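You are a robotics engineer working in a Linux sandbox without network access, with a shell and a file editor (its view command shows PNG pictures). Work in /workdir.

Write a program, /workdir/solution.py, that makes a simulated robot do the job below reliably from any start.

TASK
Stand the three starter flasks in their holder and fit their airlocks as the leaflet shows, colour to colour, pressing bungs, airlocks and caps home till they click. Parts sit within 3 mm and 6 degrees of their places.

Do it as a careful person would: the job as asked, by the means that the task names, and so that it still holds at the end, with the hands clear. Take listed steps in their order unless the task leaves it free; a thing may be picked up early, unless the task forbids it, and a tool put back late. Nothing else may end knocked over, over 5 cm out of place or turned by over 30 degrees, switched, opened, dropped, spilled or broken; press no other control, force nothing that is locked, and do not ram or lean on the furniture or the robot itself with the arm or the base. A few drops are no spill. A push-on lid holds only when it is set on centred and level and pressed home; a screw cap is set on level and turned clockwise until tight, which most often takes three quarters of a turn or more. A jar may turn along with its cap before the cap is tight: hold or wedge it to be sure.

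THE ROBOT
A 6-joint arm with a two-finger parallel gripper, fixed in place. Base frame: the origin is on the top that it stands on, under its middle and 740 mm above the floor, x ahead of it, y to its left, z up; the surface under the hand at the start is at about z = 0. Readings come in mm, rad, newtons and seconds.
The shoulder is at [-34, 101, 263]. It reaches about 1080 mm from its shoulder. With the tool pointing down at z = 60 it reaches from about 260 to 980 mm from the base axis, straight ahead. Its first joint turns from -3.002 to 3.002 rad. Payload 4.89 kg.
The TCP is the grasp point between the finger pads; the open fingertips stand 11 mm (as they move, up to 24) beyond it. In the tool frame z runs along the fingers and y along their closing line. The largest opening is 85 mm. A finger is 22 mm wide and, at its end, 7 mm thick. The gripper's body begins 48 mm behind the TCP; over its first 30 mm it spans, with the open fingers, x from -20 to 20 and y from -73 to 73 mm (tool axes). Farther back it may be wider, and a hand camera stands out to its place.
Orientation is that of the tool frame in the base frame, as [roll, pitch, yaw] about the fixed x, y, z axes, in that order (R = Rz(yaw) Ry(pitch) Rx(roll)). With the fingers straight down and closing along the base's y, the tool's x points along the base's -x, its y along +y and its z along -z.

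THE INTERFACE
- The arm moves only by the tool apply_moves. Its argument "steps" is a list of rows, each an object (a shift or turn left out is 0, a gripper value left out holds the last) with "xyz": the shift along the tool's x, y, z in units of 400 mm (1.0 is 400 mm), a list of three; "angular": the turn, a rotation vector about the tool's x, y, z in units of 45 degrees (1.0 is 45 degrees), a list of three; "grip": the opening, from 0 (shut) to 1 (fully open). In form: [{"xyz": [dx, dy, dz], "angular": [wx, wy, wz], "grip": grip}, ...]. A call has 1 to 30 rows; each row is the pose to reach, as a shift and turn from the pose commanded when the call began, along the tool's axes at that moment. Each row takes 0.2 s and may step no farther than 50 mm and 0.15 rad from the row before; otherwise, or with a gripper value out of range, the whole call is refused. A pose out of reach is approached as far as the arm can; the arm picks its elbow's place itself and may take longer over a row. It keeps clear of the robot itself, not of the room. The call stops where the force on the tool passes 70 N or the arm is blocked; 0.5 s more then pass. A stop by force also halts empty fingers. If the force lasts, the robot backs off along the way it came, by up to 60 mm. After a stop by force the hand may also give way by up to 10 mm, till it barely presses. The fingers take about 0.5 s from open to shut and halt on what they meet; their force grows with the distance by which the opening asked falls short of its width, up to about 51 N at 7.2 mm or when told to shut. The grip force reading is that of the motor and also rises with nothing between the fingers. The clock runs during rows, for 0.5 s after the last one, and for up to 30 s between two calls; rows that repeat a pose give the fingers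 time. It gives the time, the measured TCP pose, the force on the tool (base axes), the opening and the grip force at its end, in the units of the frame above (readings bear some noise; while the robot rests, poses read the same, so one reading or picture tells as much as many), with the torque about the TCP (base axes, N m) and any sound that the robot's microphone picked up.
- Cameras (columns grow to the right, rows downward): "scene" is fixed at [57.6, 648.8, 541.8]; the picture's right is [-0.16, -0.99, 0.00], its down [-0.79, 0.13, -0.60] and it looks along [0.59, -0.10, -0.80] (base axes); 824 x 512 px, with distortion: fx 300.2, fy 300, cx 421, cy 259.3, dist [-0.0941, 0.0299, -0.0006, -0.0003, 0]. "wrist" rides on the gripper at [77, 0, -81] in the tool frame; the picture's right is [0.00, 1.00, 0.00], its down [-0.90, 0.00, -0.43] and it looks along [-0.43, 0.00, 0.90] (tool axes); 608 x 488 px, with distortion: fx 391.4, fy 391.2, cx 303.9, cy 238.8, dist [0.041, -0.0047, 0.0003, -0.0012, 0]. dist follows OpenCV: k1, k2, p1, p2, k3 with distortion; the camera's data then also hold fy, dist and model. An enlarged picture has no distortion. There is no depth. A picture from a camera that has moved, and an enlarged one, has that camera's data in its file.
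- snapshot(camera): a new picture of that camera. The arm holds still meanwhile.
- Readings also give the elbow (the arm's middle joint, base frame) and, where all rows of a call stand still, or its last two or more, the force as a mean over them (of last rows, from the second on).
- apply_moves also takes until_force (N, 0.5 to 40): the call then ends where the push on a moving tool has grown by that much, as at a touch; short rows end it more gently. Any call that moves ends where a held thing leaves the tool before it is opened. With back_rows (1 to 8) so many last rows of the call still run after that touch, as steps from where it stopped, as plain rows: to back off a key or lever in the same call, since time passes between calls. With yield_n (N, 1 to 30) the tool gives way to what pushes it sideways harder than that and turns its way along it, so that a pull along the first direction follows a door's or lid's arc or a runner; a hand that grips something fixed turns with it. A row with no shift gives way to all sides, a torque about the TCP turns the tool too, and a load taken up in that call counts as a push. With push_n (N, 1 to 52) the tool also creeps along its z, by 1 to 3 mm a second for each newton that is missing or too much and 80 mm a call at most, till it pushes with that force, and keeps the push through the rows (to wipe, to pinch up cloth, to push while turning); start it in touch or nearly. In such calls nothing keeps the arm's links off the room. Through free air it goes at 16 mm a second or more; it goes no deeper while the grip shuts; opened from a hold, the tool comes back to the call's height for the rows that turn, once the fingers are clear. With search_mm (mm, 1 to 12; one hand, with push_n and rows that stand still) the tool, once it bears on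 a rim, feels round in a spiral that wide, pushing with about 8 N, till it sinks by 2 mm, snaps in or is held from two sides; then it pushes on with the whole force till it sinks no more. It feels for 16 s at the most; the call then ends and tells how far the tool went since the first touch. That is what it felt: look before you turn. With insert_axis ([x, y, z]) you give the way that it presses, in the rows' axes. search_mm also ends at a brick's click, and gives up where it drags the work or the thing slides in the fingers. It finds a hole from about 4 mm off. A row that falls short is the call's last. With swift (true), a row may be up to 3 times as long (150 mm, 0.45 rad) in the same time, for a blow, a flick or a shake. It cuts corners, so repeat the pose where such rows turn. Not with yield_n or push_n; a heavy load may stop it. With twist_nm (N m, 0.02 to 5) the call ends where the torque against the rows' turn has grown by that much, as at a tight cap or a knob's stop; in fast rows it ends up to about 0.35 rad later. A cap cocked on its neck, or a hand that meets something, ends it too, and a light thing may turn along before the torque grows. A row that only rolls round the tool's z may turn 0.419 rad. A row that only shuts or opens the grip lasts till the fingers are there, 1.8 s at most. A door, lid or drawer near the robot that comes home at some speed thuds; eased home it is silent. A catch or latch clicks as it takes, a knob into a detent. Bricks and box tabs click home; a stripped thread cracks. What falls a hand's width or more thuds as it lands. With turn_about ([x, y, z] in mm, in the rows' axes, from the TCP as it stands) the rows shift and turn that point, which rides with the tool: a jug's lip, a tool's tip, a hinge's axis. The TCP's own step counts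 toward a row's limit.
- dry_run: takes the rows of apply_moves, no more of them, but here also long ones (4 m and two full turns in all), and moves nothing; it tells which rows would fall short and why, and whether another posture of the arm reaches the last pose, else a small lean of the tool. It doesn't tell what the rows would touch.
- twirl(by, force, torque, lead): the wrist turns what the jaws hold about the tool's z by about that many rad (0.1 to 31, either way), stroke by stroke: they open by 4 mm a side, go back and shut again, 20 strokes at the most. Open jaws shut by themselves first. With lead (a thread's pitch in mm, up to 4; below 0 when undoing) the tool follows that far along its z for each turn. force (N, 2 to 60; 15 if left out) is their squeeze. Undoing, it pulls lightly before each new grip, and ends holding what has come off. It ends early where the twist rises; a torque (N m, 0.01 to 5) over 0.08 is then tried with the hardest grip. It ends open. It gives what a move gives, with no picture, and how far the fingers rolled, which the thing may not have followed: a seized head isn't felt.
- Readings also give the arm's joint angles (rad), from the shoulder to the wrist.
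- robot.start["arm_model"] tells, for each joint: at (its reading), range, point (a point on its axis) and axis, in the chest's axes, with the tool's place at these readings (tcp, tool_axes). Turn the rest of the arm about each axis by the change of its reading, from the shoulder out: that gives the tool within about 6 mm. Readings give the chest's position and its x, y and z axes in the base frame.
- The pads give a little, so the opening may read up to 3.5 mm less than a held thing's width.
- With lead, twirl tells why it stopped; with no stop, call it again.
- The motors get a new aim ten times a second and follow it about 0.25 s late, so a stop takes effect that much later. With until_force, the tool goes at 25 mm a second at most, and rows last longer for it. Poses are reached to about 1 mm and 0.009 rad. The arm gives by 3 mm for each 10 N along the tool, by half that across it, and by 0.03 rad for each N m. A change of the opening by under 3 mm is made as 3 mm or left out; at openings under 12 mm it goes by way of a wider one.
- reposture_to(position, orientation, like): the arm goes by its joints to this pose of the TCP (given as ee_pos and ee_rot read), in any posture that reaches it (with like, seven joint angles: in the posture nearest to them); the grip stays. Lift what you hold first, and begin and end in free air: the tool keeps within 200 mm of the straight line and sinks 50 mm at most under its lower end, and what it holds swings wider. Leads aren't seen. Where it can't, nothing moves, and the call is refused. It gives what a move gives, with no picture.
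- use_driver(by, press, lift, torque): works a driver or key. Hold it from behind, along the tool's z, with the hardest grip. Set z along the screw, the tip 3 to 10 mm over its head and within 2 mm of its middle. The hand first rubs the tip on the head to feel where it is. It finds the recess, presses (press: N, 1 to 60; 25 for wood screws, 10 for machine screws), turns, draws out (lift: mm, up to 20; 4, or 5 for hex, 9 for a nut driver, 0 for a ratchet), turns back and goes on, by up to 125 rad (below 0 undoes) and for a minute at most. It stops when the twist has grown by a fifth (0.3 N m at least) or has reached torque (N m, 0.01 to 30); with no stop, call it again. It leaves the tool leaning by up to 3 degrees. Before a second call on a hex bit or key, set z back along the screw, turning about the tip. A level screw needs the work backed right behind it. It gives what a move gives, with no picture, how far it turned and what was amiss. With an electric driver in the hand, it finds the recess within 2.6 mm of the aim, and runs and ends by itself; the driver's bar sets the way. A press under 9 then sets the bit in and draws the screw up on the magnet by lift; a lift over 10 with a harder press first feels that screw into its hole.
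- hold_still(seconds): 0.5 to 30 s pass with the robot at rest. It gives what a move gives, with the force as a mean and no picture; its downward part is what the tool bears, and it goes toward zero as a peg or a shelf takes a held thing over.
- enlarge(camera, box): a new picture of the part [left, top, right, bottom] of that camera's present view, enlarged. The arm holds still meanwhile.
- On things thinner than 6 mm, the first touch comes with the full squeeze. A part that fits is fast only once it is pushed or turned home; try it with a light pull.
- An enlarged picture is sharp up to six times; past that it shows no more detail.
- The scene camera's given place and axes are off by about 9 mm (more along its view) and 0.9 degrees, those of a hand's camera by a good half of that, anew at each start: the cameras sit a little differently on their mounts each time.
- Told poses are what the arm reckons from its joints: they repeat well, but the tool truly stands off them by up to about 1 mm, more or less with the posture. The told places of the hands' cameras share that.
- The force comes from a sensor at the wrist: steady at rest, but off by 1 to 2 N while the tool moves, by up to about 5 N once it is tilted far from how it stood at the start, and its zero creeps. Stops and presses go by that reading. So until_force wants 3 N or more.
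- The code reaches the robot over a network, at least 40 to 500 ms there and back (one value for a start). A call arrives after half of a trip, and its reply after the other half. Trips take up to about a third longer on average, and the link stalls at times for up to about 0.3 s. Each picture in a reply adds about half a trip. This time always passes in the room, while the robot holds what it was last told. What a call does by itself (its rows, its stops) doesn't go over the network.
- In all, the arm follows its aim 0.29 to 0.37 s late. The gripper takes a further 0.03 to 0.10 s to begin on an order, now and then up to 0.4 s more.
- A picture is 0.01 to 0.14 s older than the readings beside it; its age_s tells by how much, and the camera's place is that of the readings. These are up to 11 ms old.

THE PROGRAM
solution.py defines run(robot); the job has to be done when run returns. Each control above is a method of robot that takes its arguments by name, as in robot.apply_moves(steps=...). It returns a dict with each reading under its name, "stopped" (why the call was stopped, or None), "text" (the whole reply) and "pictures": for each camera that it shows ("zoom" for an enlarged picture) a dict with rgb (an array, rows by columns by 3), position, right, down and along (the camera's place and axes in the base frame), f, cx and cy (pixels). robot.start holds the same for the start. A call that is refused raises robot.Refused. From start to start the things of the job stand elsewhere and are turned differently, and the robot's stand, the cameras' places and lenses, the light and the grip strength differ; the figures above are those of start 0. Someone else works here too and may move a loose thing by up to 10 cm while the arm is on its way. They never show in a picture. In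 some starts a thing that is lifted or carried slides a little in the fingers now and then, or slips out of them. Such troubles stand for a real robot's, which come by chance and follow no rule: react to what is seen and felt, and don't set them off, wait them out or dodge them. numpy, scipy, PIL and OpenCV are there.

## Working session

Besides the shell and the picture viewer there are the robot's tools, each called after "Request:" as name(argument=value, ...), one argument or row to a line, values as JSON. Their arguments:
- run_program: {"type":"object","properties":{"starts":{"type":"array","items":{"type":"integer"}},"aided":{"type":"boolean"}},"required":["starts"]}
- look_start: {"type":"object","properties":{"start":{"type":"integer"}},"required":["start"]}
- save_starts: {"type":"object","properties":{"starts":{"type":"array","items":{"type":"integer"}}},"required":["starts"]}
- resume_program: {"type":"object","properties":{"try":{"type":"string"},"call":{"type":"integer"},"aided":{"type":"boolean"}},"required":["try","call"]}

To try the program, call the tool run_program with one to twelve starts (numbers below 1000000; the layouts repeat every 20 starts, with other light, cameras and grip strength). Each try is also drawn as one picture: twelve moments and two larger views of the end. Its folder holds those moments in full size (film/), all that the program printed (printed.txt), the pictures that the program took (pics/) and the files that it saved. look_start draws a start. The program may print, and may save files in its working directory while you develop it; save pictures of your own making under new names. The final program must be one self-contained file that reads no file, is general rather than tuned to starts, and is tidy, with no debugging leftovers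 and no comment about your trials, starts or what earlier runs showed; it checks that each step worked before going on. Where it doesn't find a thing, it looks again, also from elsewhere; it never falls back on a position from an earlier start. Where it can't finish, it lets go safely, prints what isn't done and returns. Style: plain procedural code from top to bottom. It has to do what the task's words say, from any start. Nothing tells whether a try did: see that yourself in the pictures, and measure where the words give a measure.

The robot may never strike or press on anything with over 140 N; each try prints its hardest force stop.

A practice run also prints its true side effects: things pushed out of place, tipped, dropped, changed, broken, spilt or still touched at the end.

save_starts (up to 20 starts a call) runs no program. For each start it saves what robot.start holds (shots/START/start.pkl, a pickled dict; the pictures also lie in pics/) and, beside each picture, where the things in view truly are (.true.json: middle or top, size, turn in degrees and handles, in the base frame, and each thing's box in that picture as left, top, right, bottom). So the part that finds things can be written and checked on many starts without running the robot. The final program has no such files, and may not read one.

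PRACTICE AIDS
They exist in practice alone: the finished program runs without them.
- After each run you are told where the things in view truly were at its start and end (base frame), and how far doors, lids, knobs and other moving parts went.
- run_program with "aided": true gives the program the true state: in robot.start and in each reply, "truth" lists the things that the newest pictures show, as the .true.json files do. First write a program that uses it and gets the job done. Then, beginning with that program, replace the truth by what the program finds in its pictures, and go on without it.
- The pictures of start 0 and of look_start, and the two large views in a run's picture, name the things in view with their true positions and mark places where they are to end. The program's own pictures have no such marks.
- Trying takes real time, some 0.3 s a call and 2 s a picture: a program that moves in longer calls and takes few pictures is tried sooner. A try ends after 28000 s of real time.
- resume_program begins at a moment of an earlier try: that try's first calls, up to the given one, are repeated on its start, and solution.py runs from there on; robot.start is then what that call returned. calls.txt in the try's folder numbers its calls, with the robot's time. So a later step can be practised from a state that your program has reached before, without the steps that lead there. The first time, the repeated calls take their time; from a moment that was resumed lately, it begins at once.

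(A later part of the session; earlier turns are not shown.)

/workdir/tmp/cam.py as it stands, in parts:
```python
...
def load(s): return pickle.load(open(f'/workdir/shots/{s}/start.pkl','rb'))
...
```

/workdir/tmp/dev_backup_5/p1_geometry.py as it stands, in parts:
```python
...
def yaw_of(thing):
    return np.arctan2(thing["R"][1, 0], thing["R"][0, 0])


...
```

```bash
cd /workdir; cat dev/p5_job.py
```

```text
# ---------------------------------------------------------------- looking about

# Places on the bench, in the holder's axes, whose views together cover it.
BENCH_VIEWS = ((-240, -130), (30, -140), (300, -130), (300, 210), (30, 130), (-240, 210))
SEEN = 0.3  # the least likeness of a part that is where it is thought to be


def view(target, distance, earlier=(), along=None):
    """A list with a picture of a place, taken from another side than the earlier ones; empty if there is no way."""
    sides = [unit(camera(pic)[0] - target) for pic in earlier]
    for nearness in (1, 0.8):
        try:
            travel(*viewpoint(target, nearness * distance, sides, along))
        except Trouble:
            continue
        return [take_picture()]
    return []


def view_bench(earlier=()):
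    places = [to_world(S.holder, (x, y, 0)) for x, y in BENCH_VIEWS]
    pics = []
    while places:
        nearest = int(np.argmin([np.linalg.norm(place - S.p) for place in places]))
        pics += view(places.pop(nearest), 480, earlier)
    return pics


def locate_holder():
    """Find the holder from afar, with either camera and from ever higher up, and then from close by."""
    for attempt in range(6):
        name = ("scene", "wrist")[attempt % 2]
        slide(np.r_[S.p[:2], max(S.p[2], 360 + 20 * attempt)], step=ROW_MM)
        far = classify(prepare(S.robot.snapshot(camera=name)["pictures"][name], name == "wrist"), S.cast)
        fit, S.holder = find_holder([far])
        if fit > 0.1:
            adjust([far], [on_table(S.holder)], (4, 3, 2))
            close = view(S.holder["o"], 480)
            fit, S.holder = find_holder(close or [far], cell=5.0)
            if fit > 0.25:
                adjust(close or [far], [on_table(S.holder, 20)], (14, 8, 4) if close else (4, 3, 2))
                return close
    raise Trouble("the holder was not found")


def survey():
    """Find the holder, the parts and the fixtures, and how the camera sits on the hand."""
    close = locate_holder()
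    S.doubt = 15.0
    wide = view_bench()
    for _ in range(2):
        close += view(S.holder["o"], 340, close)
    pics = wide + close
    if len(pics) < 2:
        raise Trouble("the arm could not look over the bench")
    table = top_view(pics, [chroma(pic) for pic in pics], to_world(S.holder, grid_of((-380, -300), (400, 180), 0, 10.0)))
    S.cast = np.median(table.reshape(-1, 2), 0) - TABLE_CHROMA
    for pic in pics:
        classify(pic, S.cast)
    adjust(pics, [on_table(S.holder)], (14, 10, 6, 3, 2), calibrate=True)
    S.mount_slack = 2.0
    find_fixtures(pics)
    S.parts = [dict(new_thing(kind, colour, S.holder["o"], np.eye(3)), state="lost", failures=0, moves=0)
               for kind in ("flask", "bung", "cap", "airlock", "bell") for colour in COLOURS]
    found = [part for part in S.parts if find_part(pics, part)]
    adjust(pics, [on_table(S.holder)] + [at_rest(part) for part in found], (4, 3, 2), calibrate=True)
    if len(found) < len(S.parts):
        pics += view_bench(wide)
        for part in S.parts:
            if part["state"] == "lost":
                find_part(pics, part)
    S.keep_out, S.doubt = BENCH_GEAR, 0.0


def look_along(part):
    """See which way round a bell or a cap lies, from one of its ends."""
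    if part["kind"] in ("bell", "cap") and abs(axis_of(part)[2]) < 0.5:
        for pic in view(middle_of(part), 280, along=axis_of(part)):
            adjust([pic], [at_rest(part)], (10, 5, 3, 2))
            tell_ends(pic, part)


def search(part, fallen=True):
    """Look for a part round the place where it was, on its seat if it was over that, and then all over the bench."""
    last, part["state"] = middle_of(part), "lost"
    pics = []
    for distance in (400, 340, 440):
        pics += view(last * (1, 1, 0), distance, pics)
        if len(pics) > 1 and find_part(pics, part, last, fallen):
            break
    else:
        over_seat = np.linalg.norm(to_local(seat_of(part), last)[:2]) < 50
        if not (over_seat and find_on_seat(part) or find_part(view_bench(pics) + pics, part, None, True)):
            raise Trouble("it was not found")
    look_along(part)


def shows_bell(pics, seat):
    """Whether the bright top of a bell shows inside an airlock."""
    light = [[sample(pic["light"], project(pic, to_world(seat, circle(r, length_of(seat), 24)))[None]) for pic in pics]
             for r in (5, 15)]
    return np.median(light[0]) > 1.15 * np.median(light[1])


def find_on_seat(part):
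    """See whether a part has dropped onto its own seat."""
    if part["kind"] == "flask" or part_named(STEPS[STEPS.index(part["kind"]) - 1], part["colour"])["state"] != "fitted":
        return False
    seat = seat_of(part)
    pics = view(on_axis(seat, length_of(seat)), 240)
    if part["kind"] == "bell":
        part.update(seat, state="fitted" if pics and shows_bell(pics, seat) else "lost")
    elif pics:
        pics += view(middle_of(seat), 240, pics)
        part.update(seat, o=on_axis(seat, ENTRY[part["kind"]] / 2), state="seated")
        adjust(pics, [freedom([part], part["o"], seat["R"], (1, 1, 6), (0.05, 0.05, 0))], (16, 8, 4, 2))
        if weigh(*likeness(pics, part)) < SEEN:
            part["state"] = "lost"
    return part["state"] != "lost"


def look_again(part, sightings=1):
    """See in a new picture whether a loose part is still where it was seen, and else find it anew.

    The more often it was seen there, the less likeness it takes to believe that."""
    pics, before = [take_picture()], dict(part)

    def has_stayed():
        return all(np.linalg.norm(on_axis(part, h) - on_axis(before, h)) < 5 for h in (0, length_of(part)))

    adjust(pics, [at_rest(part)], (12, 6, 3, 2))
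    if weigh(*likeness(pics, part)) < SEEN - 0.12 * sightings * has_stayed():
        part.update(before)
        fallen = part["kind"] != "airlock" and not is_upright(part)
        if fallen or not find_part(pics, part, middle_of(part)):
            search(part, fallen)
            return False
    tell_ends(pics[0], part)
    return has_stayed()


def measure_column(pics, colour, lean=0.003):
    parts = column(colour)
    adjust(pics, [freedom(parts, parts[0]["o"], np.eye(3), (0.7, 0.7, 0.2), (lean, lean, 0))], (8, 4, 2, 2))


def look_at_load(part, goal):
    """Measure in one picture how the held part sits in the fingers and where the things stand that it goes into.

    That it has slid down or swung between the fingers is believed only where this fits the picture clearly better."""
    pics, start, grip = [take_picture()], dict(part), on_axis(part, S.grasp["height"])
    swung = 0.95 if S.grasp["tries"] > 1 else 0.77
    fits = []
    for drop, swing, belief in ((0, 0, 1), (5, 0, 0.92), (10, 0, 0.92), (2, 0.14, swung), (2, -0.14, swung)):
        pivot, twist, shift = grip - drop * UP, turn(swing * S.R[:, 1]), 3 if drop else 1.5
        part.update(o=pivot + twist @ (start["o"] - grip), R=twist @ start["R"])
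        group = freedom([part], pivot, S.R, (shift, 0.5, shift), (0.005, 0.06 if swing else 0.005, 0.005))
        fits.append((belief * (adjust(pics, [group], (12, 6, 3, 2))[0] + 20), dict(part)))
    part.update(max(fits, key=lambda fit: fit[0])[1])
    S.grasp.update(o=(part["o"] - S.p) @ S.R, R=S.R.T @ part["R"])
    if goal["state"] == "fitted" and part["kind"] != "flask":
        measure_column(pics, part["colour"])


# ---------------------------------------------------------------- handling

GIVE = np.array([0.2, 0.2, 0.4])  # mm for each N, along the tool's axes
ENTRY = {"flask": 16.0, "bung": 20.0, "airlock": 28.0, "bell": 60.0, "cap": 9.0}  # how far a part goes into or over its seat
PLAY = {"bung": 2.0, "airlock": 1.1, "cap": 0.9}  # how far off its seat a part still finds its way
PRESS = 62.0  # the hardest push for a click


def fills_hand(grasp):
    return max(grasp["width"] - 12, 4) < S.width < grasp["width"] + 5


def check_hold():
    if not fills_hand(S.grasp):
        raise Trouble("it slipped from the fingers")


def back_off():
    """Leave the close quarters that the hand has gone into."""
    way, S.way_out = S.way_out, None
    if way is not None:
        slide(S.aim_p + way, step=17)


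def pick_up(part, goals):
    """Take a part in a grasp that suits one of the goals; gives that goal."""
    for sightings in range(1, 7):
        plan = plan_move(part, goals)
        if plan is None:
            raise Trouble("there is no room to take it")
        grasp, pick, goal = plan
        p, R = hand_pose(part, grasp, pick["spin"])
        S.opening = pick["opening"]
        travel(p + pick["away"], R)
        if look_again(part, sightings):
            break
    else:
        raise Trouble("it is not where it was seen")
    p, R = hand_pose(part, grasp, pick["spin"])
    steer(p + 0.5 * pick["away"], R, step=18)
    S.way_out = pick["away"]
    if not steer(p, R, until_force=8):
        raise Trouble("the fingers met something")
    set_opening(0)
    if not fills_hand(grasp):
        set_opening(pick["opening"])
        raise Trouble("the fingers did not take it")
    S.grasp = dict(grasp, o=grasp["o"] + (p - S.p) @ S.R * (1, 0, 1), tries=0, origin=dict(part))
    S.held, S.way_out, part["state"] = part, HOVER * pick["out"], "held"
    back_off()
    check_hold()
    return goal


def bring(pose, *heights, **options):
    """Take the held part straight to one height over a pose after the other, with the least turn of the hand."""
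    R = align(axis_of(S.held), axis_of(pose)) @ S.R
    out = axis_of(pose) if pose["state"] == "fitted" else UP
    poses = [(S.aim_p, S.aim_R)]
    for height in heights:
        p = pose["o"] + height * out - R @ S.grasp["o"]
        poses += straight(*poses[-1], p + S.aim_p - S.p, R @ S.R.T @ S.aim_R, 20)
    return send(poses[1:], **options)


def carry(part, goal):
    """Bring the held part over its goal, true to it by sight; gives the pose at which to let go, and the way off."""
    S.grasp["tries"] += 1
    for _ in range(4):
        pose = release_pose(S.grasp, seat_of(part) if goal["state"] == "fitted" else goal)
        place = plan_reach(part, pose, S.grasp)
        if place is None:
            raise Trouble("there is no room to put it down")
        p, R = hand_pose(pose, S.grasp, place["spin"])
        travel(p + HOVER * place["out"], R)
        check_hold()
        before = part["o"]
        look_at_load(part, goal)
        if np.linalg.norm(part["o"] - before) < 5:
            break
    S.way_out = HOVER * place["out"]
    return release_pose(S.grasp, seat_of(part) if goal["state"] == "fitted" else goal), place


def height_over(pose):
    return (S.held["o"] - pose["o"]) @ axis_of(pose)


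def press(axis, rest):
    """Press along an axis, harder step by step and with no force across it, till it clicks."""
    for force in np.linspace(0, PRESS, 9)[1:]:
        if S.clicked or not slide(S.aim_p + S.R @ (GIVE * ((S.force - rest - force * axis) @ S.R))):
            break


def feel_in(part, seat):
    """Lower the held part into its seat. Where it meets the rim, try the likeliest spot that is left."""
    entry, play = ENTRY[part["kind"]], PLAY[part["kind"]]
    grid = grid_of((-8, -4), (8.1, 4.1), 0, 1 / 3).reshape(-1, 3)
    chances = np.exp(-np.linalg.norm(grid / (1.5, 0.8, 1), axis=1))  # the fingers hold it truest along their closing line
    nearby = np.exp(-(np.linalg.norm(grid[:, None] - grid, axis=-1) / play) ** 4)
    spots = seat["o"] + grid[:, :2] @ [np.cross(S.R[:, 1], axis_of(seat)), S.R[:, 1]]
    for _ in range(12):
        spot = dict(seat, o=spots[np.argmax(nearby @ chances)])
        bring(spot, height_over(seat) + 1.5, height_over(seat) + 1, -6, until_force=5)
        check_hold()
        if S.clicked or height_over(seat) < entry - 4:
            return
        if height_over(seat) > entry + 6:
            break
        chances *= 1 - 0.9 * nearby[np.linalg.norm(spots - part["o"], axis=1).argmin()]
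    raise Trouble("it did not go in")


def settle(seat):
    """A flask has sixteen flats and sinks deepest at one turn for each: set it down at several turns to find that.

    Where it has to lean, its foot is swung to the pocket's wall on the low side as it goes down."""
    axis, pivot, p, R = axis_of(seat), S.held["o"], S.aim_p, S.aim_R
    swing = turn(0.35 * np.cross(axis, UP))

    def height_at(spin, deepest):
        twist = turn(spin * axis)
        turned, lifted = pivot + twist @ (p - pivot), S.aim_p + (p - S.aim_p) @ axis * axis
        send([(lifted, S.aim_R)] * 2 + straight(lifted, S.aim_R, turned, twist @ R, 20)
             + [(turned - depth * axis, twist @ R) for depth in (0, 7, 12)]
             + [(turned - depth * axis, swing @ twist @ R) for depth in (13, 15, 18, deepest, deepest)])
        check_hold()
        return height_over(seat)

    spins, heights = np.array([-3, -1, 1, 3]) * np.pi / 64, []
    for spin in spins:
        heights.append(height_at(spin, 19))
        if axis[2] > 0.999 and len(heights) > 1 and max(heights[-2:]) < min(heights[-2:] + [1]) + 0.4:
            return  # twice it came down equally far: it stands on the pocket's floor
    if height_at(np.angle(-np.array(heights) @ np.exp(16j * spins)) / 16, 21) > min(heights) + 0.5:
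        height_at(spins[np.argmin(heights)], 21)


def let_go(place):
    """Open the fingers and draw back."""
    S.held["state"] = "loose"
    S.held = S.grasp = None
    set_opening(place["opening"])
    S.way_out = place["away"]
    back_off()


def check_column(part):
    """See that a part stands where it belongs, on a flask that stands in its pocket."""
    kind, part["state"] = part["kind"], "fitted"
    pics, expected = [take_picture()], middle_of(part)
    measure_column(pics, part["colour"], {"flask": 0.008, "bung": 0.02}.get(kind, 0.003))
    if kind == "flask" and np.linalg.norm(middle_of(part) - expected) > min(3 + part["failures"], 6):
        part["state"] = "loose"
        raise Trouble("it does not stand well in its pocket")
    if not (shows_bell(pics, part) if kind == "bell" else colour_shown(pics[0], part) > 0.2):
        part["state"] = "loose"
        raise Trouble("it is not to be seen in its place")


def fit(part):
    """Take a part to its seat, press it home and check it."""
    kind = part["kind"]
    if S.held is None:
        pick_up(part, [seat_of(part)])
    seat, place = carry(part, seat_of(part))
    bring(seat_of(part), ENTRY[kind] + 5)
    rest, S.clicked = S.force, False
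    if kind == "bell":
        for pose, heights in ((seat_of(part), (ENTRY[kind] + 4, 40)), (seat, [1]), (seat, [0])):
            if not bring(pose, *heights, until_force=4):
                break
    elif kind == "flask":
        if not bring(seat, ENTRY[kind] + 4, ENTRY[kind] - 5, until_force=8):
            raise Trouble("it did not go in")
        bring(seat, ENTRY[kind])
        settle(seat)
    else:
        feel_in(part, seat)
        press(axis_of(seat), rest)
    if kind != "bell":
        slide(S.p)  # ease off without dragging it aside
    check_hold()
    if kind == "bell" and height_over(seat) > 4:
        raise Trouble("it did not go in")
    let_go(place)
    part.update(seat_of(part), state="seated")
    if kind in ("flask", "bell") or S.clicked:
        check_column(part)


def press_down(part):
    """Press a part that rests on its seat home with the fingertips."""
    seat = seat_of(part)
    pushes = grasps_for(part, [(HOLDS[part["kind"]][0][0], length_of(part), 0, (0, 12, 24, 36, 48), 0)])
    ways = [(push, way) for push in pushes if (way := plan_reach(part, seat, push))]
    if not ways:
        raise Trouble("there is no room to press it")
    push, way = min(ways, key=lambda pair: pair[0]["cost"] + pair[1]["cost"])
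    p, R = hand_pose(seat, push, way["spin"])
    S.opening = 25.0
    travel(p + HOVER * axis_of(seat), R)
    rest, S.clicked, S.way_out = S.force, False, way["away"]
    steer(p - 5 * axis_of(seat), R, until_force=5)
    press(axis_of(seat), rest)
    slide(S.p + 6 * axis_of(seat))
    back_off()
    if not S.clicked:
        raise Trouble("it did not click")
    part.update(seat)
    check_column(part)


def move_aside(part):
    """Put a part down on a free spot of the table, or else back where it was taken from."""
    spots = free_spots(part)
    if S.held is None:
        spots = [pick_up(part, spots)]
    spot, place = carry(part, next((spot for spot in spots if plan_reach(part, spot, S.grasp)), S.grasp["origin"]))
    bring(spot, 12)
    bring(spot, -6, until_force=4)
    check_hold()
    let_go(place)
    part.update(spot, failures=part["failures"], moves=part["moves"] + 1)
    look_again(part)
    look_along(part)


def make_room(part):
    """Move a part aside if that is easy, and else the nearest loose one that can be taken."""
    part["failures"] += 1
    gaps = [(distance_to(part, to_world(other, skin(other))).min(), other) for other in S.parts
            if other["state"] == "loose" and other is not part and other["moves"] < 2]
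    neighbours = [(other, np.inf) for gap, other in sorted(gaps, key=lambda pair: pair[0]) if gap < 70]
    for other, most in [(part, 140)] + neighbours + [(part, np.inf)]:
        if plan_move(other, free_spots(other), most) is not None:
            return move_aside(other)
    raise Trouble("there is no room to take it")


def recover(part):
    """After a step has failed, get the hand clear; a part that it doesn't hold has to be looked for anew."""
    if S.held is not None and not fills_hand(S.grasp):
        part, S.held, S.grasp = S.held, None, None
        S.way_out = 40 * UP
    back_off()
    if S.held is None and part["state"] not in ("seated", "fitted"):
        part["state"] = "lost"


# ---------------------------------------------------------------- the job

TRIES = 10
FAULTS = (Trouble, ValueError, cv2.error)  # a measurement can also fail for want of anything to measure


def begin(robot):
    S.robot, S.held, S.grasp, S.way_out, S.clicked, S.opening = robot, None, None, None, False, 85.0
    S.fixtures, S.parts, S.faces = [], [], {}
    S.keep_out, S.doubt = BENCH_GEAR + UNSEEN, 35.0  # the doubt about where the wall is
    S.mount, S.mount_slack, S.cast = np.zeros(6), 7.0, np.zeros(2)
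    S.random = np.random.default_rng(0)
    note(robot.start)
    S.aim_p, S.aim_R = S.p, S.R
    wrist = robot.start["pictures"]["wrist"]
    S.camera_place = (np.array(wrist["position"]) - S.p) @ S.R
    S.camera_axes = turn(turn_vector(np.array([wrist["right"], wrist["down"], wrist["along"]]) @ S.R))


def given_up(part):
    """Whether this part, or one that goes under it, has failed too often."""
    return any(other["colour"] == part["colour"] and other["state"] != "fitted" and other["failures"] >= TRIES
               and STEPS.index(other["kind"]) <= STEPS.index(part["kind"]) for other in S.parts)


def next_part():
    """The part to fit next: of the first step that isn't done, the one whose seat is farthest off."""
    for kind in STEPS:
        waiting = [part for part in S.parts if part["kind"] == kind and part["state"] != "fitted" and not given_up(part)]
        if waiting:
            return max(waiting, key=lambda part: (part["state"] in ("held", "seated"), np.linalg.norm(seat_of(part)["o"][:2])))
    return None


def work():
    """Fit one part after the other, and deal with whatever comes between."""
    for _ in range(100):
        part = next_part()
        if part is None and S.held is None or S.held is not None and S.held["failures"] > TRIES + 2:
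            return
        lost = [other for other in S.parts if other["state"] == "lost" and not given_up(other)]
        blocking = [other for other in S.parts if other["state"] == "loose" and other["failures"] < TRIES
                    and is_in_the_way(other)]
        if S.held is not None:
            again = S.held is part and not blocking and S.grasp["tries"] < 3 and S.grasp["firm"]
            part, action = S.held, fit if again else move_aside
        elif lost:
            part, action = lost[0], search
        elif part["state"] == "seated":
            action = press_down
        elif blocking:
            part, action = blocking[0], make_room
        else:
            plan = plan_move(part, [seat_of(part)], np.inf if part["failures"] else 200)
            action = make_room if plan is None or part["failures"] % 5 == 4 else fit
        try:
            action(part)
        except FAULTS as trouble:
            print(f"{name_of(part)}: {trouble}")
            part["failures"] += 1
            recover(part)


def finish():
    """Set down whatever is still held, take the hand clear and look the work over."""
    if S.held is not None:
        slide(S.aim_p - (S.held["o"][2] + 40) * UP, until_force=4)
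        let_go({"opening": 70, "away": -STAND_OFF * S.R[:, 2]})
    pics = view(on_axis(S.holder, 150), 430)
    if not pics:
        slide(S.aim_p + 100 * UP)
    for colour in COLOURS:
        if pics and column(colour):
            measure_column(pics, colour)
            top = max(column(colour), key=lambda part: part["o"][2])
            if colour_shown(pics[0], top) < 0.2:
                top["state"] = "lost"


def run(robot):
    begin(robot)
    try:
        survey()
        work()
    except FAULTS as trouble:
        print(f"Stopped: {trouble}.")
    if S.parts:
        finish()
    left = [f"{colour} {kind}" for kind in STEPS for colour in COLOURS
            if not S.parts or part_named(kind, colour)["state"] != "fitted"]
    print("Not done: " + ", ".join(left) if left else "All three flasks stand in the holder with their airlocks fitted.")
```

```bash
cd /workdir; ls runs | tail -15; cat dev/dev.py; cat tmp/lib.py; cat tmp/t72.py; cat tmp/x_stress.py; cat tmp/ed.py
```

```text
066_start85
066_start95
067_start123
068_start140
068_start141
068_start143
068_start144
068_start145
068_start146
068_start147
068_start148
068_start149
068_start150
068_start151
068_start152


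# ================================================================ development hooks (not part of the final program)
import pickle, time, os, copy
np.set_printoptions(precision=1, suppress=True, linewidth=200)
D = types.SimpleNamespace(calls=0, truth=[], n=0, verbose=VERBOSE)
NAMES = {'flask': 'taped flask', 'bung': 'bung', 'airlock': 'banded airlock', 'bell': 'white airlock bell', 'cap': 'dust cap'}

class Proxy:
    def __init__(self, robot): self.r = robot; self.start = robot.start; self.Refused = robot.Refused
    def __getattr__(self, name):
        def call(**kw):
            D.calls += 1
            reply = getattr(self.r, name)(**kw)
            if reply.get('truth') and name == 'snapshot': D.truth = reply['truth']
            if name == 'snapshot': D.raw = reply['pictures'].get('wrist')
            if 'leant' in reply.get('text', ''): say(0, '  LEANT', D.calls, [l for l in reply['text'].split('\n') if 'leant' in l])
            return reply
        return call

def state():
    return copy.deepcopy({k: v for k, v in vars(S).items() if k not in ('robot', 'reply', 'faces')})

def true_of(part):
    c = [t for t in D.truth if NAMES[part['kind']] in t['name'] and (part['kind'] == 'bell' or part['colour'] in t['name'])]
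    return min(c, key=lambda t: np.linalg.norm(t['centre'] - middle_of(part))) if c else None

def err(part):
    t = true_of(part)
    a = axis_of(part)
    return f"[{name_of(part)} est {middle_of(part)} tilt {np.degrees(np.arccos(np.clip(a[2], -1, 1))):.1f}" + (f" err {middle_of(part) - t['centre']} true tilt {t['tilt']} z {t['foot_top_z']}]" if t else "]")

def wrap(name, before=None, after=None):
    old = globals()[name]
    def new(*a, **k):
        if before: before(*a, **k)
        out = old(*a, **k)
        if after: after(out, *a, **k)
        return out
    globals()[name] = new

def say(level, *a):
    text = ' '.join(str(x) for x in a)
    if level <= D.verbose: print(text)
    with open('full.txt', 'a') as f: f.write(text + '\n')

def on_picture(pic):
    D.n += 1
    os.makedirs('log', exist_ok=True)
    pickle.dump((D.raw, state(), D.truth), open(f'log/p{D.calls:04d}.pkl', 'wb'))

def checkpoint(tag):
    def f(part, *a):
        os.makedirs('log', exist_ok=True)
        pickle.dump(state(), open(f'log/c{D.calls:04d}.pkl', 'wb'))
        say(1, f"== {tag} {name_of(part)} {part['colour']} call {D.calls} t {S.reply['time']} cpu {time.process_time():.0f}")
    return f

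def on_send(ok, poses, **k):
    extra = f" h {S.held['o']}" if S.held is not None else ''
    say(3, f"    {D.calls} t{S.reply['time']} n{len(poses)} {k or ''} p {S.p} off {S.p - S.aim_p} F {S.force} T {np.array(S.reply['torque']).round(2).tolist()} w {S.width}{extra} {S.reply.get('heard') or ''} {(S.reply['stopped'] or '')[:60]}")

def on_plan(plan, part, goals, *a):
    if plan is None: say(2, '  plan: none for', name_of(part)); return
    g, pick, goal = plan
    say(2, f"  plan {name_of(part)}: lean {np.degrees(np.arctan2(-g['R'][0, 2], -g['R'][2, 2])):.0f} lowest {g['lowest']} cost {g['cost']:.0f}+{pick['cost']:.0f} open {pick['opening']} away {pick['away']}")

wrap('take_picture', after=on_picture)
wrap('fit', before=checkpoint('fit'), after=lambda out, part: say(1, '  done', 'clicked' if S.clicked else 'NO CLICK', err(part)))
wrap('move_aside', before=checkpoint('aside'), after=lambda out, part: say(1, '  done', err(part)))
wrap('send', after=on_send)
wrap('plan_move', after=on_plan)
wrap('look_again', after=lambda out, part, *a: say(2, f'  look {D.calls}: moved {0 if out else 99}', err(part)))
wrap('look_at_load', before=lambda part, goal: setattr(D, 'g', dict(S.grasp)),
     after=lambda out, part, goal: say(2, f'  load {D.calls}: shift', on_axis(S.grasp, S.grasp['height']) - on_axis(D.g, D.g['height']), 'turn', np.degrees(turn_vector(S.grasp['R'] @ D.g['R'].T)), err(part), *[err(c) for c in column(part['colour'])[-1:]]))
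wrap('survey', after=lambda out: say(1, 'survey', S.holder['o'], S.mount[:3], np.degrees(S.mount[3:]), [f['kind'] for f in S.fixtures], 'lost', [name_of(p) for p in S.parts if p['state'] == 'lost']))
wrap('search', before=lambda part, *a: say(1, '  SEARCH', name_of(part), D.calls))

wrap('recover', before=lambda part: say(1, '  RECOVER', name_of(part), D.calls, S.p, S.width))
wrap('press_down', before=checkpoint('press'))
_run = run
def run(robot):
    robot = Proxy(robot)
    if RESUME:
        D.calls = int(RESUME[-8:-4])
        S.robot, S.faces = robot, {}
        st = pickle.load(open(RESUME, 'rb'))
        vars(S).update(st[1] if isinstance(st, tuple) else st)
        p, R = S.p, S.R
        S.reply = dict(robot.start)
        (experiment if "experiment" in globals() else lambda: (work(), finish()))()
    else:
        _run(robot)

def on_finish(out):
    for t in D.truth:
        if 'flask' in t['name']:
            c = t['name'].split()[0]
            say(0, 'END', c, 'tilt', t['tilt'], t['foot_top_z'], 'centre in holder', to_local(S.holder, np.array(t['centre'])) - (pocket_x(c), 0, 0), 'est', to_local(S.holder, middle_of(part_named('flask', c))) - (pocket_x(c), 0, 0))
    say(0, 'cpu', round(time.process_time()))
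wrap('finish', after=on_finish)

def on_settle(out, seat):
    say(1, '  settled', D.calls, 'height', round(height_over(seat), 2))
wrap('settle', after=on_settle)
import sys,time,pickle,os
os.chdir('/workdir')
for f in ('p1_geometry','p2_motion','p3_vision','p4_plan','p5_job'): exec(compile(open(f'dev/{f}.py').read(),f'dev/{f}.py','exec'))
np.set_printoptions(precision=2,suppress=True,linewidth=200)
def reset():
    S.camera_place=np.array([76.9,-.05,-80.2]); S.camera_axes=np.array([[0,1,0],[-.9027,0,-.4303],[-.4303,0,.9027]])
    S.doubt=0; S.held=S.grasp=None; S.clicked=False; S.opening=85.
    S.fixtures, S.parts, S.faces, S.keep_out = [], [], {}, BENCH_GEAR + UNSEEN
    S.mount, S.mount_slack, S.cast = np.zeros(6), 7.0, np.zeros(2)
    S.random = np.random.default_rng(0)
PAL=np.array([(0,0,255),(0,255,255),(255,80,0),(255,255,255),(0,120,0),(200,0,200),(0,255,0)],np.uint8)
def overlay(pic,things=None,k=1):
    numbers,faces,looks=draw(pic,known_things() if things is None else things)
    L=cv2.resize(looks[numbers].astype(np.uint8),None,fx=k,fy=k,interpolation=0)
    im=cv2.resize(np.clip(pic['rgb'][:,:,::-1],0,255).astype(np.uint8),None,fx=k,fy=k,interpolation=cv2.INTER_CUBIC)
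    e=(cv2.morphologyEx(L,cv2.MORPH_GRADIENT,np.ones((2,2)))>0)
    im[e]=(0,255,0)
    return im
def maps_im(pic):
    return np.clip(pic['maps'][...,:4]@PAL[:4].astype(np.float32)+0.25*pic['rgb'][:,:,::-1],0,255).astype(np.uint8)
def mont(ims,n,path='tmp/a.png',size=None):
    ims=[cv2.resize(i,size) if size else i for i in ims]
    while len(ims)%n: ims.append(np.zeros_like(ims[0]))
    cv2.imwrite(path,np.vstack([np.hstack(ims[i:i+n]) for i in range(0,len(ims),n)]))
S.doubt=0
NAMES={'flask':'taped flask','bung':'bung','airlock':'banded airlock','bell':'bell','cap':'dust cap'}
def true_of(part,T):
    c=[t for t in T if NAMES[part['kind']] in t['name'] and (part['kind']=='bell' or part['colour'] in t['name'])]
    return min(c,key=lambda t:np.linalg.norm(t['centre']-middle_of(part))) if c else None
def from_truth(T):
    out={}
    for t in T:
        for k,n in NAMES.items():
            if n in t['name'] and (k!='bell' or 'white' in t['name']):
                c=t['name'].split()[0]; c='red' if c=='white' else c
                if k=='airlock':
                    if t['tilt']!=90 or t['centre'][2]!=17: continue
                    a=level(np.radians(t['yaw']-90))
                else:
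                    if t['tilt']>0: continue
                    a=UP
                p=new_thing(k,c,np.array(t['centre'])-a*OUTLINE[k][0][-1]/2,align(UP,a)); p['flat']=True
                out[(t['name'],tuple(t['centre']))]=p
    return list(out.values())
def load_run(run):
    reset(); L=pickle.load(open(f'runs/{run}/log.pkl','rb')); pics=[]; T=[]
    for tag,raw,S.p,S.R,S.width,tr in L:
        pics.append(prepare(raw,tag!='scene')); T+=tr or []
    fit,S.holder=find_holder(pics[:1]); pics=pics[2:]
    grid=to_world(S.holder,grid_of((-380,-300),(400,180),0,10.))
    S.cast=np.median(top_view(pics,[chroma(p) for p in pics],grid).reshape(-1,2),0)-TABLE_CHROMA
    for p in pics: classify(p,S.cast)
    o=S.holder['o']
    fit,S.holder=find_holder(pics,o[:2]-260,o[:2]+260,4.)
    adjust(pics,[on_table(S.holder)],(14,10,6,3,2),True); S.mount_slack=2
    return pics,T
def load_pic(run,call):
    raw,st,T=pickle.load(open(f'runs/{run}/log/p{call:04d}.pkl','rb'))
    S.faces={}; vars(S).update(st)
    return classify(prepare(raw,True),S.cast),T
def crop(im,pic,P,half,k):
    c=(project(pic,P)*k).astype(int); h=int(half*k)
    im=cv2.copyMakeBorder(im,h,h,h,h,cv2.BORDER_CONSTANT)
    c=np.clip(c,0,np.array(im.shape[1::-1])-2*h)
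    return im[c[1]:c[1]+2*h,c[0]:c[0]+2*h]
def rgb_im(pic,k=1): return cv2.resize(np.clip(pic['rgb'][:,:,::-1],0,255).astype(np.uint8),None,fx=k,fy=k,interpolation=cv2.INTER_CUBIC)
def fine_overlay(pic,things,k=4,reach=None):
    im=rgb_im(pic,k)
    for thing,look,outline,pts in outlines(pic,things):
        cv2.polylines(im,[np.round(((outline+0.5)*k-0.5)*16).astype(np.int32)],True,(0,255,0) if look<BARE else (0,140,0),1,cv2.LINE_AA,4)
    if reach:
        pts,n,off=find_edges(pic,draw(pic,known_things()),things,reach)
        for p in project(pic,pts)+n*off[:,None]: cv2.circle(im,tuple(np.round(((p+0.5)*k-0.5)*16).astype(int).tolist()),24,(255,0,255),-1,cv2.LINE_AA,4)
    return im
def load_zoom(run,call):
    raw,st,T=pickle.load(open(f'runs/{run}/log/z{call:04d}.pkl','rb'))
    S.faces={}; vars(S).update(st)
    return raw,T
exec(open('/workdir/tmp/lib.py').read())
run=sys.argv[1]; ims=[]
for c in sys.argv[2:]:
    pic,T=load_pic(run,int(c)); im=overlay(pic); cv2.putText(im,c,(5,20),0,0.7,(255,255,255),2); ims.append(im)
mont(ims,2 if len(ims)<5 else 3)

# practice only: let a few parts go early in their carry, to exercise the recovery
_send = send
def send(poses, **options):
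    if not hasattr(D, 'due') and S.parts:
        D.rng = np.random.default_rng(int(abs(S.holder['o'][0] * 1000)) % 9973)
        D.due = [(k, str(D.rng.choice(COLOURS))) for k in D.rng.choice(STEPS, 3, replace=False)]
    key = None if S.held is None else (S.held['kind'], S.held['colour'])
    if key is not None and key in D.due and len(poses) > 6 and not options and S.way_out is None:
        D.due.remove(key)
        k = int(D.rng.integers(1, 6))
        rows = [{"xyz": (S.aim_R.T @ (p - S.aim_p) / 400).tolist(), "angular": (turn_vector(S.aim_R.T @ R) / (np.pi / 4)).tolist(),
                 "grip": 0 if i < k - 1 else min(1, (S.width + 10) / 85)} for i, (p, R) in enumerate(poses[:k + 2])]
        note(S.robot.apply_moves(steps=rows))
        S.aim_p, S.aim_R = poses[k + 1]
        _send([(S.aim_p, S.aim_R)])
        say(0, 'INJECTED', key, D.calls, S.held['o'], S.width)
        S.reply['stopped'] = 'injected drop'
        S.aim_p, S.aim_R = S.p, S.R
        return False
    return _send(poses, **options)
class Ed:
    def __init__(s,f): s.f='/workdir/dev/'+f+'.py'; s.s=open(s.f).read()
    def rep(s,a,b):
        assert s.s.count(a)==1,(s.s.count(a),a)
        s.s=s.s.replace(a,b); open(s.f,'w').write(s.s)
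    def between(s,a,b,new):
        i=s.s.index(a); j=s.s.index(b,i) if b else len(s.s)
        s.s=s.s[:i]+new+s.s[j:]; open(s.f,'w').write(s.s)
```

```bash
cd /workdir; cat tmp/t71.py; cat tmp/t26.py; cat tmp/lay.txt
```

```text
# planning-only: one fallen part with all earlier steps fitted
exec(open('/workdir/tmp/t26.py').read().split('for run in sys.argv')[0])
rng=np.random.default_rng(int(sys.argv[1]))
def search(part,*a): part['failures']+=1; part['state']='loose'; out.append('search')
import builtins
for run in sys.argv[2:]:
    fs=sorted(glob.glob(f'runs/{run}/log/c*.pkl'))
    for kind,how in (('bell','down'),('bell','side'),('cap','down'),('bung','down'),('bung','side')):
        S.faces={}; vars(S).update(pickle.load(open(fs[0],'rb'))); S.keep_out=BENCH_GEAR; S.doubt=0
        for p in S.parts: p['failures']=p['moves']=0
        for k in STEPS:
            for c in COLOURS:
                p=part_named(k,c)
                if STEPS.index(k)<STEPS.index(kind) or (k==kind and c!='red'): p.update(seat_of(p))
                elif k!=kind: p['failures']=99
        p=part_named(kind,'red'); p['state']='lost'
        while True:
            w=to_world(S.holder,(rng.uniform(-330,330),rng.uniform(-230,200),0))
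            if is_on_bench(w) and min(distance_to(t,w+15*UP) for t in known_things())>25 and np.linalg.norm(w)>230: break
        if how=='down': p.update(o=w+length_of(p)*UP,R=align(UP,-UP))
        else:
            a=lying_axis(kind,level(rng.uniform(0,7))); p.update(o=w+LYING[kind][1]*UP,R=align(UP,a))
        p['state']='loose'
        out=[]; t=time.time()
        _p=print; print=lambda *a: out.append(str(a[0])[:40])
        work(); print=_p
        print(run,kind,how,to_local(S.holder,w)[:2].round(),f'r{np.linalg.norm(w):.0f}',f'{time.time()-t:.0f}s',p['state'],', '.join(out)[:260])
# planning-only walk through the job from a run's first checkpoint
exec(open('/workdir/tmp/lib.py').read())
import glob
def fake(part,goals,tag):
    plan=plan_move(part,goals)
    if plan is None: raise Trouble('no plan')
    g,pick,goal=plan; pose=release_pose(g,goal); place=plan_reach(part,pose,g)
    p,R=hand_pose(part,g,pick['spin']); S.opening=S.width=pick['opening']
    r1=find_route(joints_for(S.aim_p,S.aim_R),joints_for(p+pick['away'],R))
    S.held,S.grasp,part['state']=part,dict(g,origin=dict(part)),'held'; S.opening=0; S.width=g['width']
    p2,R2=hand_pose(pose,g,place['spin'])
    r2=find_route(joints_for(p+HOVER*pick['out'],R),joints_for(p2+HOVER*place['out'],R2))
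    S.held=S.grasp=None; S.aim_p,S.aim_R=p2+place['away'],R2; S.p,S.R=S.aim_p,S.aim_R
    part.update(goal)
    tot=g['cost']+pick['cost']+place['cost']
    out.append(f"{tag}{part['colour'][0]}{part['kind'][:2]} {tot:.0f}"+(f"({g['lowest']},{np.degrees(np.arctan2(-g['R'][0,2],-g['R'][2,2])):.0f}:{g['cost']:.0f}+{pick['cost']:.0f}+{place['cost']:.0f})" if tot>50 else '')+(' NOROUTE1' if r1 is None else '')+(' NOROUTE2' if r2 is None else ''))
def fit(part): fake(part,[seat_of(part)],'')
def move_aside(part): m=part['moves']; fake(part,free_spots(part),'ASIDE '); part['moves']=m+1
def search(part,*a): part['failures']=99; raise Trouble('lost')
for run in sys.argv[1:]:
    fs=sorted(glob.glob(f'runs/{run}/log/c*.pkl'))
    if not fs: continue
    S.faces={}; vars(S).update(pickle.load(open(fs[0],'rb'))); S.keep_out=BENCH_GEAR; S.doubt=0
    for p in S.parts: p['failures']=p['moves']=0
    out=[]; t=time.time(); work(); print(run,f'{time.time()-t:.0f}s',', '.join(out))
051_start40
051_start41
051_start43
051_start44
051_start45
051_start46
051_start48
051_start50
051_start53
051_start55
051_start58
051_start59
061_start62
061_start67
061_start69
061_start71
061_start72
061_start74
061_start76
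061_start77
```

```bash
cd /workdir; grep -v '^    ' runs/068_start144/full.txt | grep -n -A25 INJECTED | cut -c1-220 | tail -70
```

```text
56-  RECOVER blue bung 138 [724.5 -70.6 170.6] 0.0
57-  SEARCH blue bung 139
58-  plan blue bung: lean -0 lowest 22 cost 0+0 open 56 away [-0.  0. 70.]
59-== fit blue bung blue call 143 t 300.7 cpu 39
60-  plan blue bung: lean -0 lowest 22 cost 0+0 open 56 away [-0.  0. 70.]
61-  look 145: moved 0 [blue bung est [723.8 -71.3  16. ] tilt 0.0 err [-0.2 -1.3 -0. ] true tilt 0 z [0.0, 32.0]]
62-  load 151: shift [ 0.1 -0.  -0.3] turn [ 0.1 -0.1 -0.1] [blue bung est [ 652.6 -258.7  187.5] tilt 0.7 err [-0.4 -0.7  0.5] true tilt 1 z [171.0, 204.0]] [blue flask est [ 651.9 -257.8   76. ] tilt 0.4 err [-0.1 -0.8
63-  done clicked [blue bung est [ 652. -258.  142.] tilt 0.2 err [ 0. -1. -0.] true tilt 0 z [126.0, 158.0]]
64-  plan red airlock: lean 75 lowest 52 cost 0+2 open 51.5 away [-17.2  -6.7  67.5]
65-== fit red airlock red call 160 t 330.1 cpu 40
66-  plan red airlock: lean 75 lowest 52 cost 0+2 open 51.5 away [-17.2  -6.7  67.5]
67-  look 162: moved 0 [red airlock est [ 470.9 -207.6   17. ] tilt 90.0 err [-0.1 -1.6 -0. ] true tilt 90 z [0.0, 34.0]]
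68-  RECOVER red airlock 166 [ 449.8 -211.8   29.8] 51.4
69-  SEARCH red airlock 167
70-  plan red airlock: lean 90 lowest 66 cost 8+0 open 51.5 away [ 1.8 -3.7 69.9]
71-== fit red airlock red call 171 t 349.9 cpu 42
72-  plan red airlock: lean 90 lowest 66 cost 8+0 open 51.5 away [ 1.8 -3.7 69.9]
73-  look 173: moved 0 [red airlock est [ 396.2 -192.7   17. ] tilt 90.0 err [ 0.2 -1.7 -0. ] true tilt 90 z [-4.0, 38.0]]
74:INJECTED ('airlock', 'red') 179 [ 568.1 -279.9  121.2] 0.0
75-  RECOVER red airlock 179 [ 527.9 -337.6  156. ] 0.0
76-  SEARCH red airlock 180
77-  RECOVER red airlock 198 [ 934.  -149.5  375.7] 0.0
78-  SEARCH red airlock 198
79-  RECOVER red airlock 216 [ 876.1 -512.2  358.7] 0.0
80-  SEARCH red airlock 216
81-  RECOVER red airlock 234 [ 611.7 -555.1  339.6] 0.0
82-  SEARCH red airlock 234
83-  RECOVER red airlock 252 [ 381.2 -218.4  361.4] 0.0
84-  SEARCH red airlock 252
85-  RECOVER red airlock 270 [ 933.4 -149.5  375.2] 0.0
86-  SEARCH red airlock 270
87-  RECOVER red airlock 288 [ 875.6 -512.7  359. ] 0.0
88-  SEARCH red airlock 288
89-  RECOVER red airlock 306 [ 611.4 -555.1  339.6] 0.0
90-  SEARCH red airlock 306
91-  RECOVER red airlock 324 [ 381.3 -218.6  361.1] 0.0
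92-  plan yellow airlock: lean 90 lowest 66 cost 8+3 open 51.5 away [ -4.7 -16.7  67.8]
93-== fit yellow airlock yellow call 324 t 614.5 cpu 52
94-  plan yellow airlock: lean 90 lowest 66 cost 8+3 open 51.5 away [ -4.7 -16.7  67.8]
95-  look 326: moved 0 [yellow airlock est [ 418.  -127.6   17. ] tilt 90.0 err [ 0.  -1.6 -0. ] true tilt 90 z [-7.0, 42.0]]
96-  load 332: shift [-0.2 -0.1  0.1] turn [-0.   0.2  0.4] [yellow airlock est [ 746.8 -266.3  223.4] tilt 5.1 err [-1.2 -0.3 -0.6] true tilt 5 z [176.0, 273.0]] [yellow bung est [ 752.7 -264.3  144.5] tilt 4.7 err [-0.
97-  done clicked [yellow airlock est [ 751.  -266.1  179.2] tilt 4.6 err [ 1.  -2.1  0.2] true tilt 4 z [131.0, 228.0]]
98-  plan blue airlock: lean 90 lowest 58 cost 25+112 open 39.0 away [ 1.1 41.2 56.6]
99-== fit blue airlock blue call 344 t 654.9 cpu 54
--
114:INJECTED ('bell', 'blue') 385 [ 478.7 -333.1  110.9] 0.0
115-  RECOVER bell 385 [ 478.8 -333.   168. ] 0.0
116-  SEARCH bell 386
117-  plan bell: lean -0 lowest 33 cost 0+0 open 39.5 away [ 0.  0. 70.]
118-== fit bell blue call 390 t 739.8 cpu 57
119-  plan bell: lean -0 lowest 33 cost 0+0 open 39.5 away [ 0.  0. 70.]
120-  look 392: moved 0 [bell est [ 374.6 -314.3   21. ] tilt 0.0 err [-0.4 -0.3 -0. ] true tilt 0 z [0.0, 42.0]]
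121-  load 398: shift [-0.4  0.  -0.5] turn [ 0. -0. -0.] [bell est [ 651.3 -257.4  259.2] tilt 0.3 err [ 0.3 -1.4  0.2] true tilt 0 z [238.0, 280.0]] [blue airlock est [ 652.  -258.1  176.3] tilt 0.2 err [-0.  -1.1 -0.7
122-  done NO CLICK [bell est [ 652.  -258.2  184.3] tilt 0.2 err [ 0.  -1.2 -0.7] true tilt 0 z [164.0, 206.0]]
123-  plan yellow cap: lean -0 lowest 1.5 cost 0+2 open 59 away [ 0. -0. 70.]
124-== fit yellow cap yellow call 405 t 765.2 cpu 58
125-  plan yellow cap: lean -0 lowest 1.5 cost 0+2 open 59 away [ 0. -0. 70.]
126-  look 407: moved 0 [yellow cap est [635.1 -89.1   6. ] tilt 0.0 err [ 0.1 -1.1 -0. ] true tilt 0 z [0.0, 12.0]]
127-  load 413: shift [ 0.  -0.1 -0.3] turn [ 0.1 -0.  -0. ] [yellow cap est [ 745.1 -270.1  269.2] tilt 4.7 err [ 0.1 -1.1  0.2] true tilt 5 z [261.0, 277.0]] [yellow airlock est [ 750.3 -265.1  179.4] tilt 4.6 err [ 0.
128-  done clicked [yellow cap est [ 748.7 -268.8  223.3] tilt 4.6 err [-0.3 -0.8  0.3] true tilt 5 z [215.0, 231.0]]
129-  plan blue cap: lean 12 lowest 1.5 cost 3+24 open 59 away [-10.3 -10.3  68.5]
130-== fit blue cap blue call 423 t 795.3 cpu 59
131-  plan blue cap: lean 12 lowest 1.5 cost 3+24 open 59 away [-10.3 -10.3  68.5]
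132-  look 425: moved 0 [blue cap est [ 390.2 -573.6    6. ] tilt 0.0 err [-0.8 -0.6 -0. ] true tilt 0 z [0.0, 12.0]]
133-  load 431: shift [-1.5 -0.1  1.7] turn [-0.  -0.1  0. ] [blue cap est [ 652.5 -257.4  264.4] tilt 0.3 err [ 0.5  0.6 -1.6] true tilt 0 z [260.0, 272.0]] [blue airlock est [ 652.  -257.5  176.4] tilt 0.0 err [-0.  -0
134-  done clicked [blue cap est [ 651.9 -258.   220.4] tilt 0.1 err [-0.1 -1.  -0.6] true tilt 0 z [215.0, 227.0]]
135-END red tilt 0 [6.0, 146.0] centre in holder [ 0.1 -1.2 76. ] est [ 0.6  0.2 76. ]
136-END yellow tilt 5 [5.0, 152.0] centre in holder [ 3.1  1.  78. ] est [ 3.5  2.  78.8]
137-END blue tilt 0 [6.0, 146.0] centre in holder [ 0.1 -0.9 76. ] est [ 0.2  0.2 75.4]
138-cpu 60
```

```bash
cd /workdir; cat runs/068_start144/printed.txt | cut -c1-200; ls runs/068_start144/ runs/068_start144/log | head -150 | tr '\n' ' '
```

```text
INJECTED ('bung', 'blue') 138 [724.2 -71.1 125.1] 0.0
blue bung: the arm was stopped on its way (injected drop)
red airlock: the fingers did not take it
INJECTED ('airlock', 'red') 179 [ 568.1 -279.9  121.2] 0.0
red airlock: the arm was stopped on its way (injected drop)
red airlock: it was not found
red airlock: it was not found
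red airlock: it was not found
red airlock: it was not found
red airlock: it was not found
red airlock: it was not found
red airlock: it was not found
red airlock: it was not found
INJECTED ('bell', 'blue') 385 [ 478.7 -333.1  110.9] 0.0
bell: the arm was stopped on its way (injected drop)
END red tilt 0 [6.0, 146.0] centre in holder [ 0.1 -1.2 76. ] est [ 0.6  0.2 76. ]
END yellow tilt 5 [5.0, 152.0] centre in holder [ 3.1  1.  78. ] est [ 3.5  2.  78.8]
END blue tilt 0 [6.0, 146.0] centre in holder [ 0.1 -0.9 76. ] est [ 0.2  0.2 75.4]
cpu 60
Not done: red airlock, red bell, red cap
runs/068_start144/: calls.txt film film.png full.txt log pics printed.txt solution.py  runs/068_start144/log: c0020.pkl c0034.pkl c0054.pkl c0074.pkl c0091.pkl c0110.pkl c0130.pkl c0143.pkl c0160.pkl c0171.pkl c0324.pkl c0344.pkl c0362.pkl c0377.pkl c0390.pkl c0405.pkl c0423.pkl p0004.pkl p0006.pkl p0008.pkl p0010.pkl p0012.pkl p0014.pkl p0016.pkl p0018.pkl p0020.pkl p0023.pkl p0029.pkl p0034.pkl p0036.pkl p0042.pkl p0054.pkl p0056.pkl p0062.pkl p0074.pkl p0076.pkl p0082.pkl p0091.pkl p0093.pkl p0099.pkl p0110.pkl p0112.pkl p0118.pkl p0130.pkl p0132.pkl p0141.pkl p0143.pkl p0145.pkl p0151.pkl p0160.pkl p0162.pkl p0169.pkl p0171.pkl p0173.pkl p0182.pkl p0184.pkl p0186.pkl p0188.pkl p0190.pkl p0192.pkl p0194.pkl p0196.pkl p0198.pkl p0200.pkl p0202.pkl p0204.pkl p0206.pkl p0208.pkl p0210.pkl p0212.pkl p0214.pkl p0216.pkl p0218.pkl p0220.pkl p0222.pkl p0224.pkl p0226.pkl p0228.pkl p0230.pkl p0232.pkl p0234.pkl p0236.pkl p0238.pkl p0240.pkl p0242.pkl p0244.pkl p0246.pkl p0248.pkl p0250.pkl p0252.pkl p0254.pkl p0256.pkl p0258.pkl p0260.pkl p0262.pkl p0264.pkl p0266.pkl p0268.pkl p0270.pkl p0272.pkl p0274.pkl p0276.pkl p0278.pkl p0280.pkl p0282.pkl p0284.pkl p0286.pkl p0288.pkl p0290.pkl p0292.pkl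 p0294.pkl p0296.pkl p0298.pkl p0300.pkl p0302.pkl p0304.pkl p0306.pkl p0308.pkl p0310.pkl p0312.pkl p0314.pkl p0316.pkl p0318.pkl p0320.pkl p0322.pkl p0324.pkl p0326.pkl p0332.pkl p0344.pkl p0346.pkl p0352.pkl p0362.pkl p0364.pkl p0370.pkl p0377.pkl p0379.pkl p0388.pkl p0390.pkl p0392.pkl 
```

```bash
cd /workdir; cat > tmp/t80.py <<'EOF'
exec(open('/workdir/tmp/lib.py').read())
import glob
run=sys.argv[1]; name=sys.argv[2]; lo,hi=int(sys.argv[3]),int(sys.argv[4])
for f in sorted(glob.glob(f'runs/{run}/log/p*.pkl')):
    c=int(f[-8:-4])
    if lo<=c<=hi:
        raw,st,T=pickle.load(open(f,'rb'))
        print(c,np.array(raw['position']).round(),[(t['name'],t['centre'],t['tilt'],t.get('box')) for t in T if name in t['name']])
print(st['holder']['o'],yaw_of(st['holder']))
EOF
python tmp/t80.py 068_start144 "red banded" 180 216; python tmp/t72.py 068_start144 188 190 192 194 196 198
```

```text
182 [ 558. -294.  400.] [('red banded airlock', [198.0, -67.0, 17.0], 90, None)]
184 [ 475. -439.  310.] [('red banded airlock', [198.0, -67.0, 17.0], 90, None)]
186 [ 298. -319.  363.] [('red banded airlock', [198.0, -67.0, 17.0], 90, None)]
188 [ 290. -566.  438.] [('red banded airlock', [198.0, -67.0, 17.0], 90, None)]
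190 [ 430. -111.  478.] [('red banded airlock', [198.0, -67.0, 17.0], 90, None)]
192 [713. -88. 478.] [('red banded airlock', [198.0, -67.0, 17.0], 90, None)]
194 [ 758. -404.  479.] [('red banded airlock', [198.0, -67.0, 17.0], 90, None)]
196 [ 898. -408.  466.] [('red banded airlock', [198.0, -67.0, 17.0], 90, None)]
198 [ 965. -126.  479.] [('red banded airlock', [198.0, -67.0, 17.0], 90, None)]
200 [ 573. -318.  399.] [('red banded airlock', [198.0, -67.0, 17.0], 90, None)]
202 [ 640. -152.  281.] [('red banded airlock', [198.0, -67.0, 17.0], 90, None)]
204 [ 791. -317.  365.] [('red banded airlock', [198.0, -67.0, 17.0], 90, None)]
206 [ 730. -583.  440.] [('red banded airlock', [198.0, -67.0, 17.0], 90, None)]
208 [ 630. -565.  439.] [('red banded airlock', [198.0, -67.0, 17.0], 90, None)]
210 [476. -98. 478.] [('red banded airlock', [198.0, -67.0, 17.0], 90, None)]
212 [787. -17. 466.] [('red banded airlock', [198.0, -67.0, 17.0], 90, None)]
214 [898. -69. 466.] [('red banded airlock', [198.0, -67.0, 17.0], 90, None)]
216 [ 899. -525.  466.] [('red banded airlock', [198.0, -67.0, 17.0], 90, None)]
[ 760.08 -258.02    0.  ] 3.140110475873607
```

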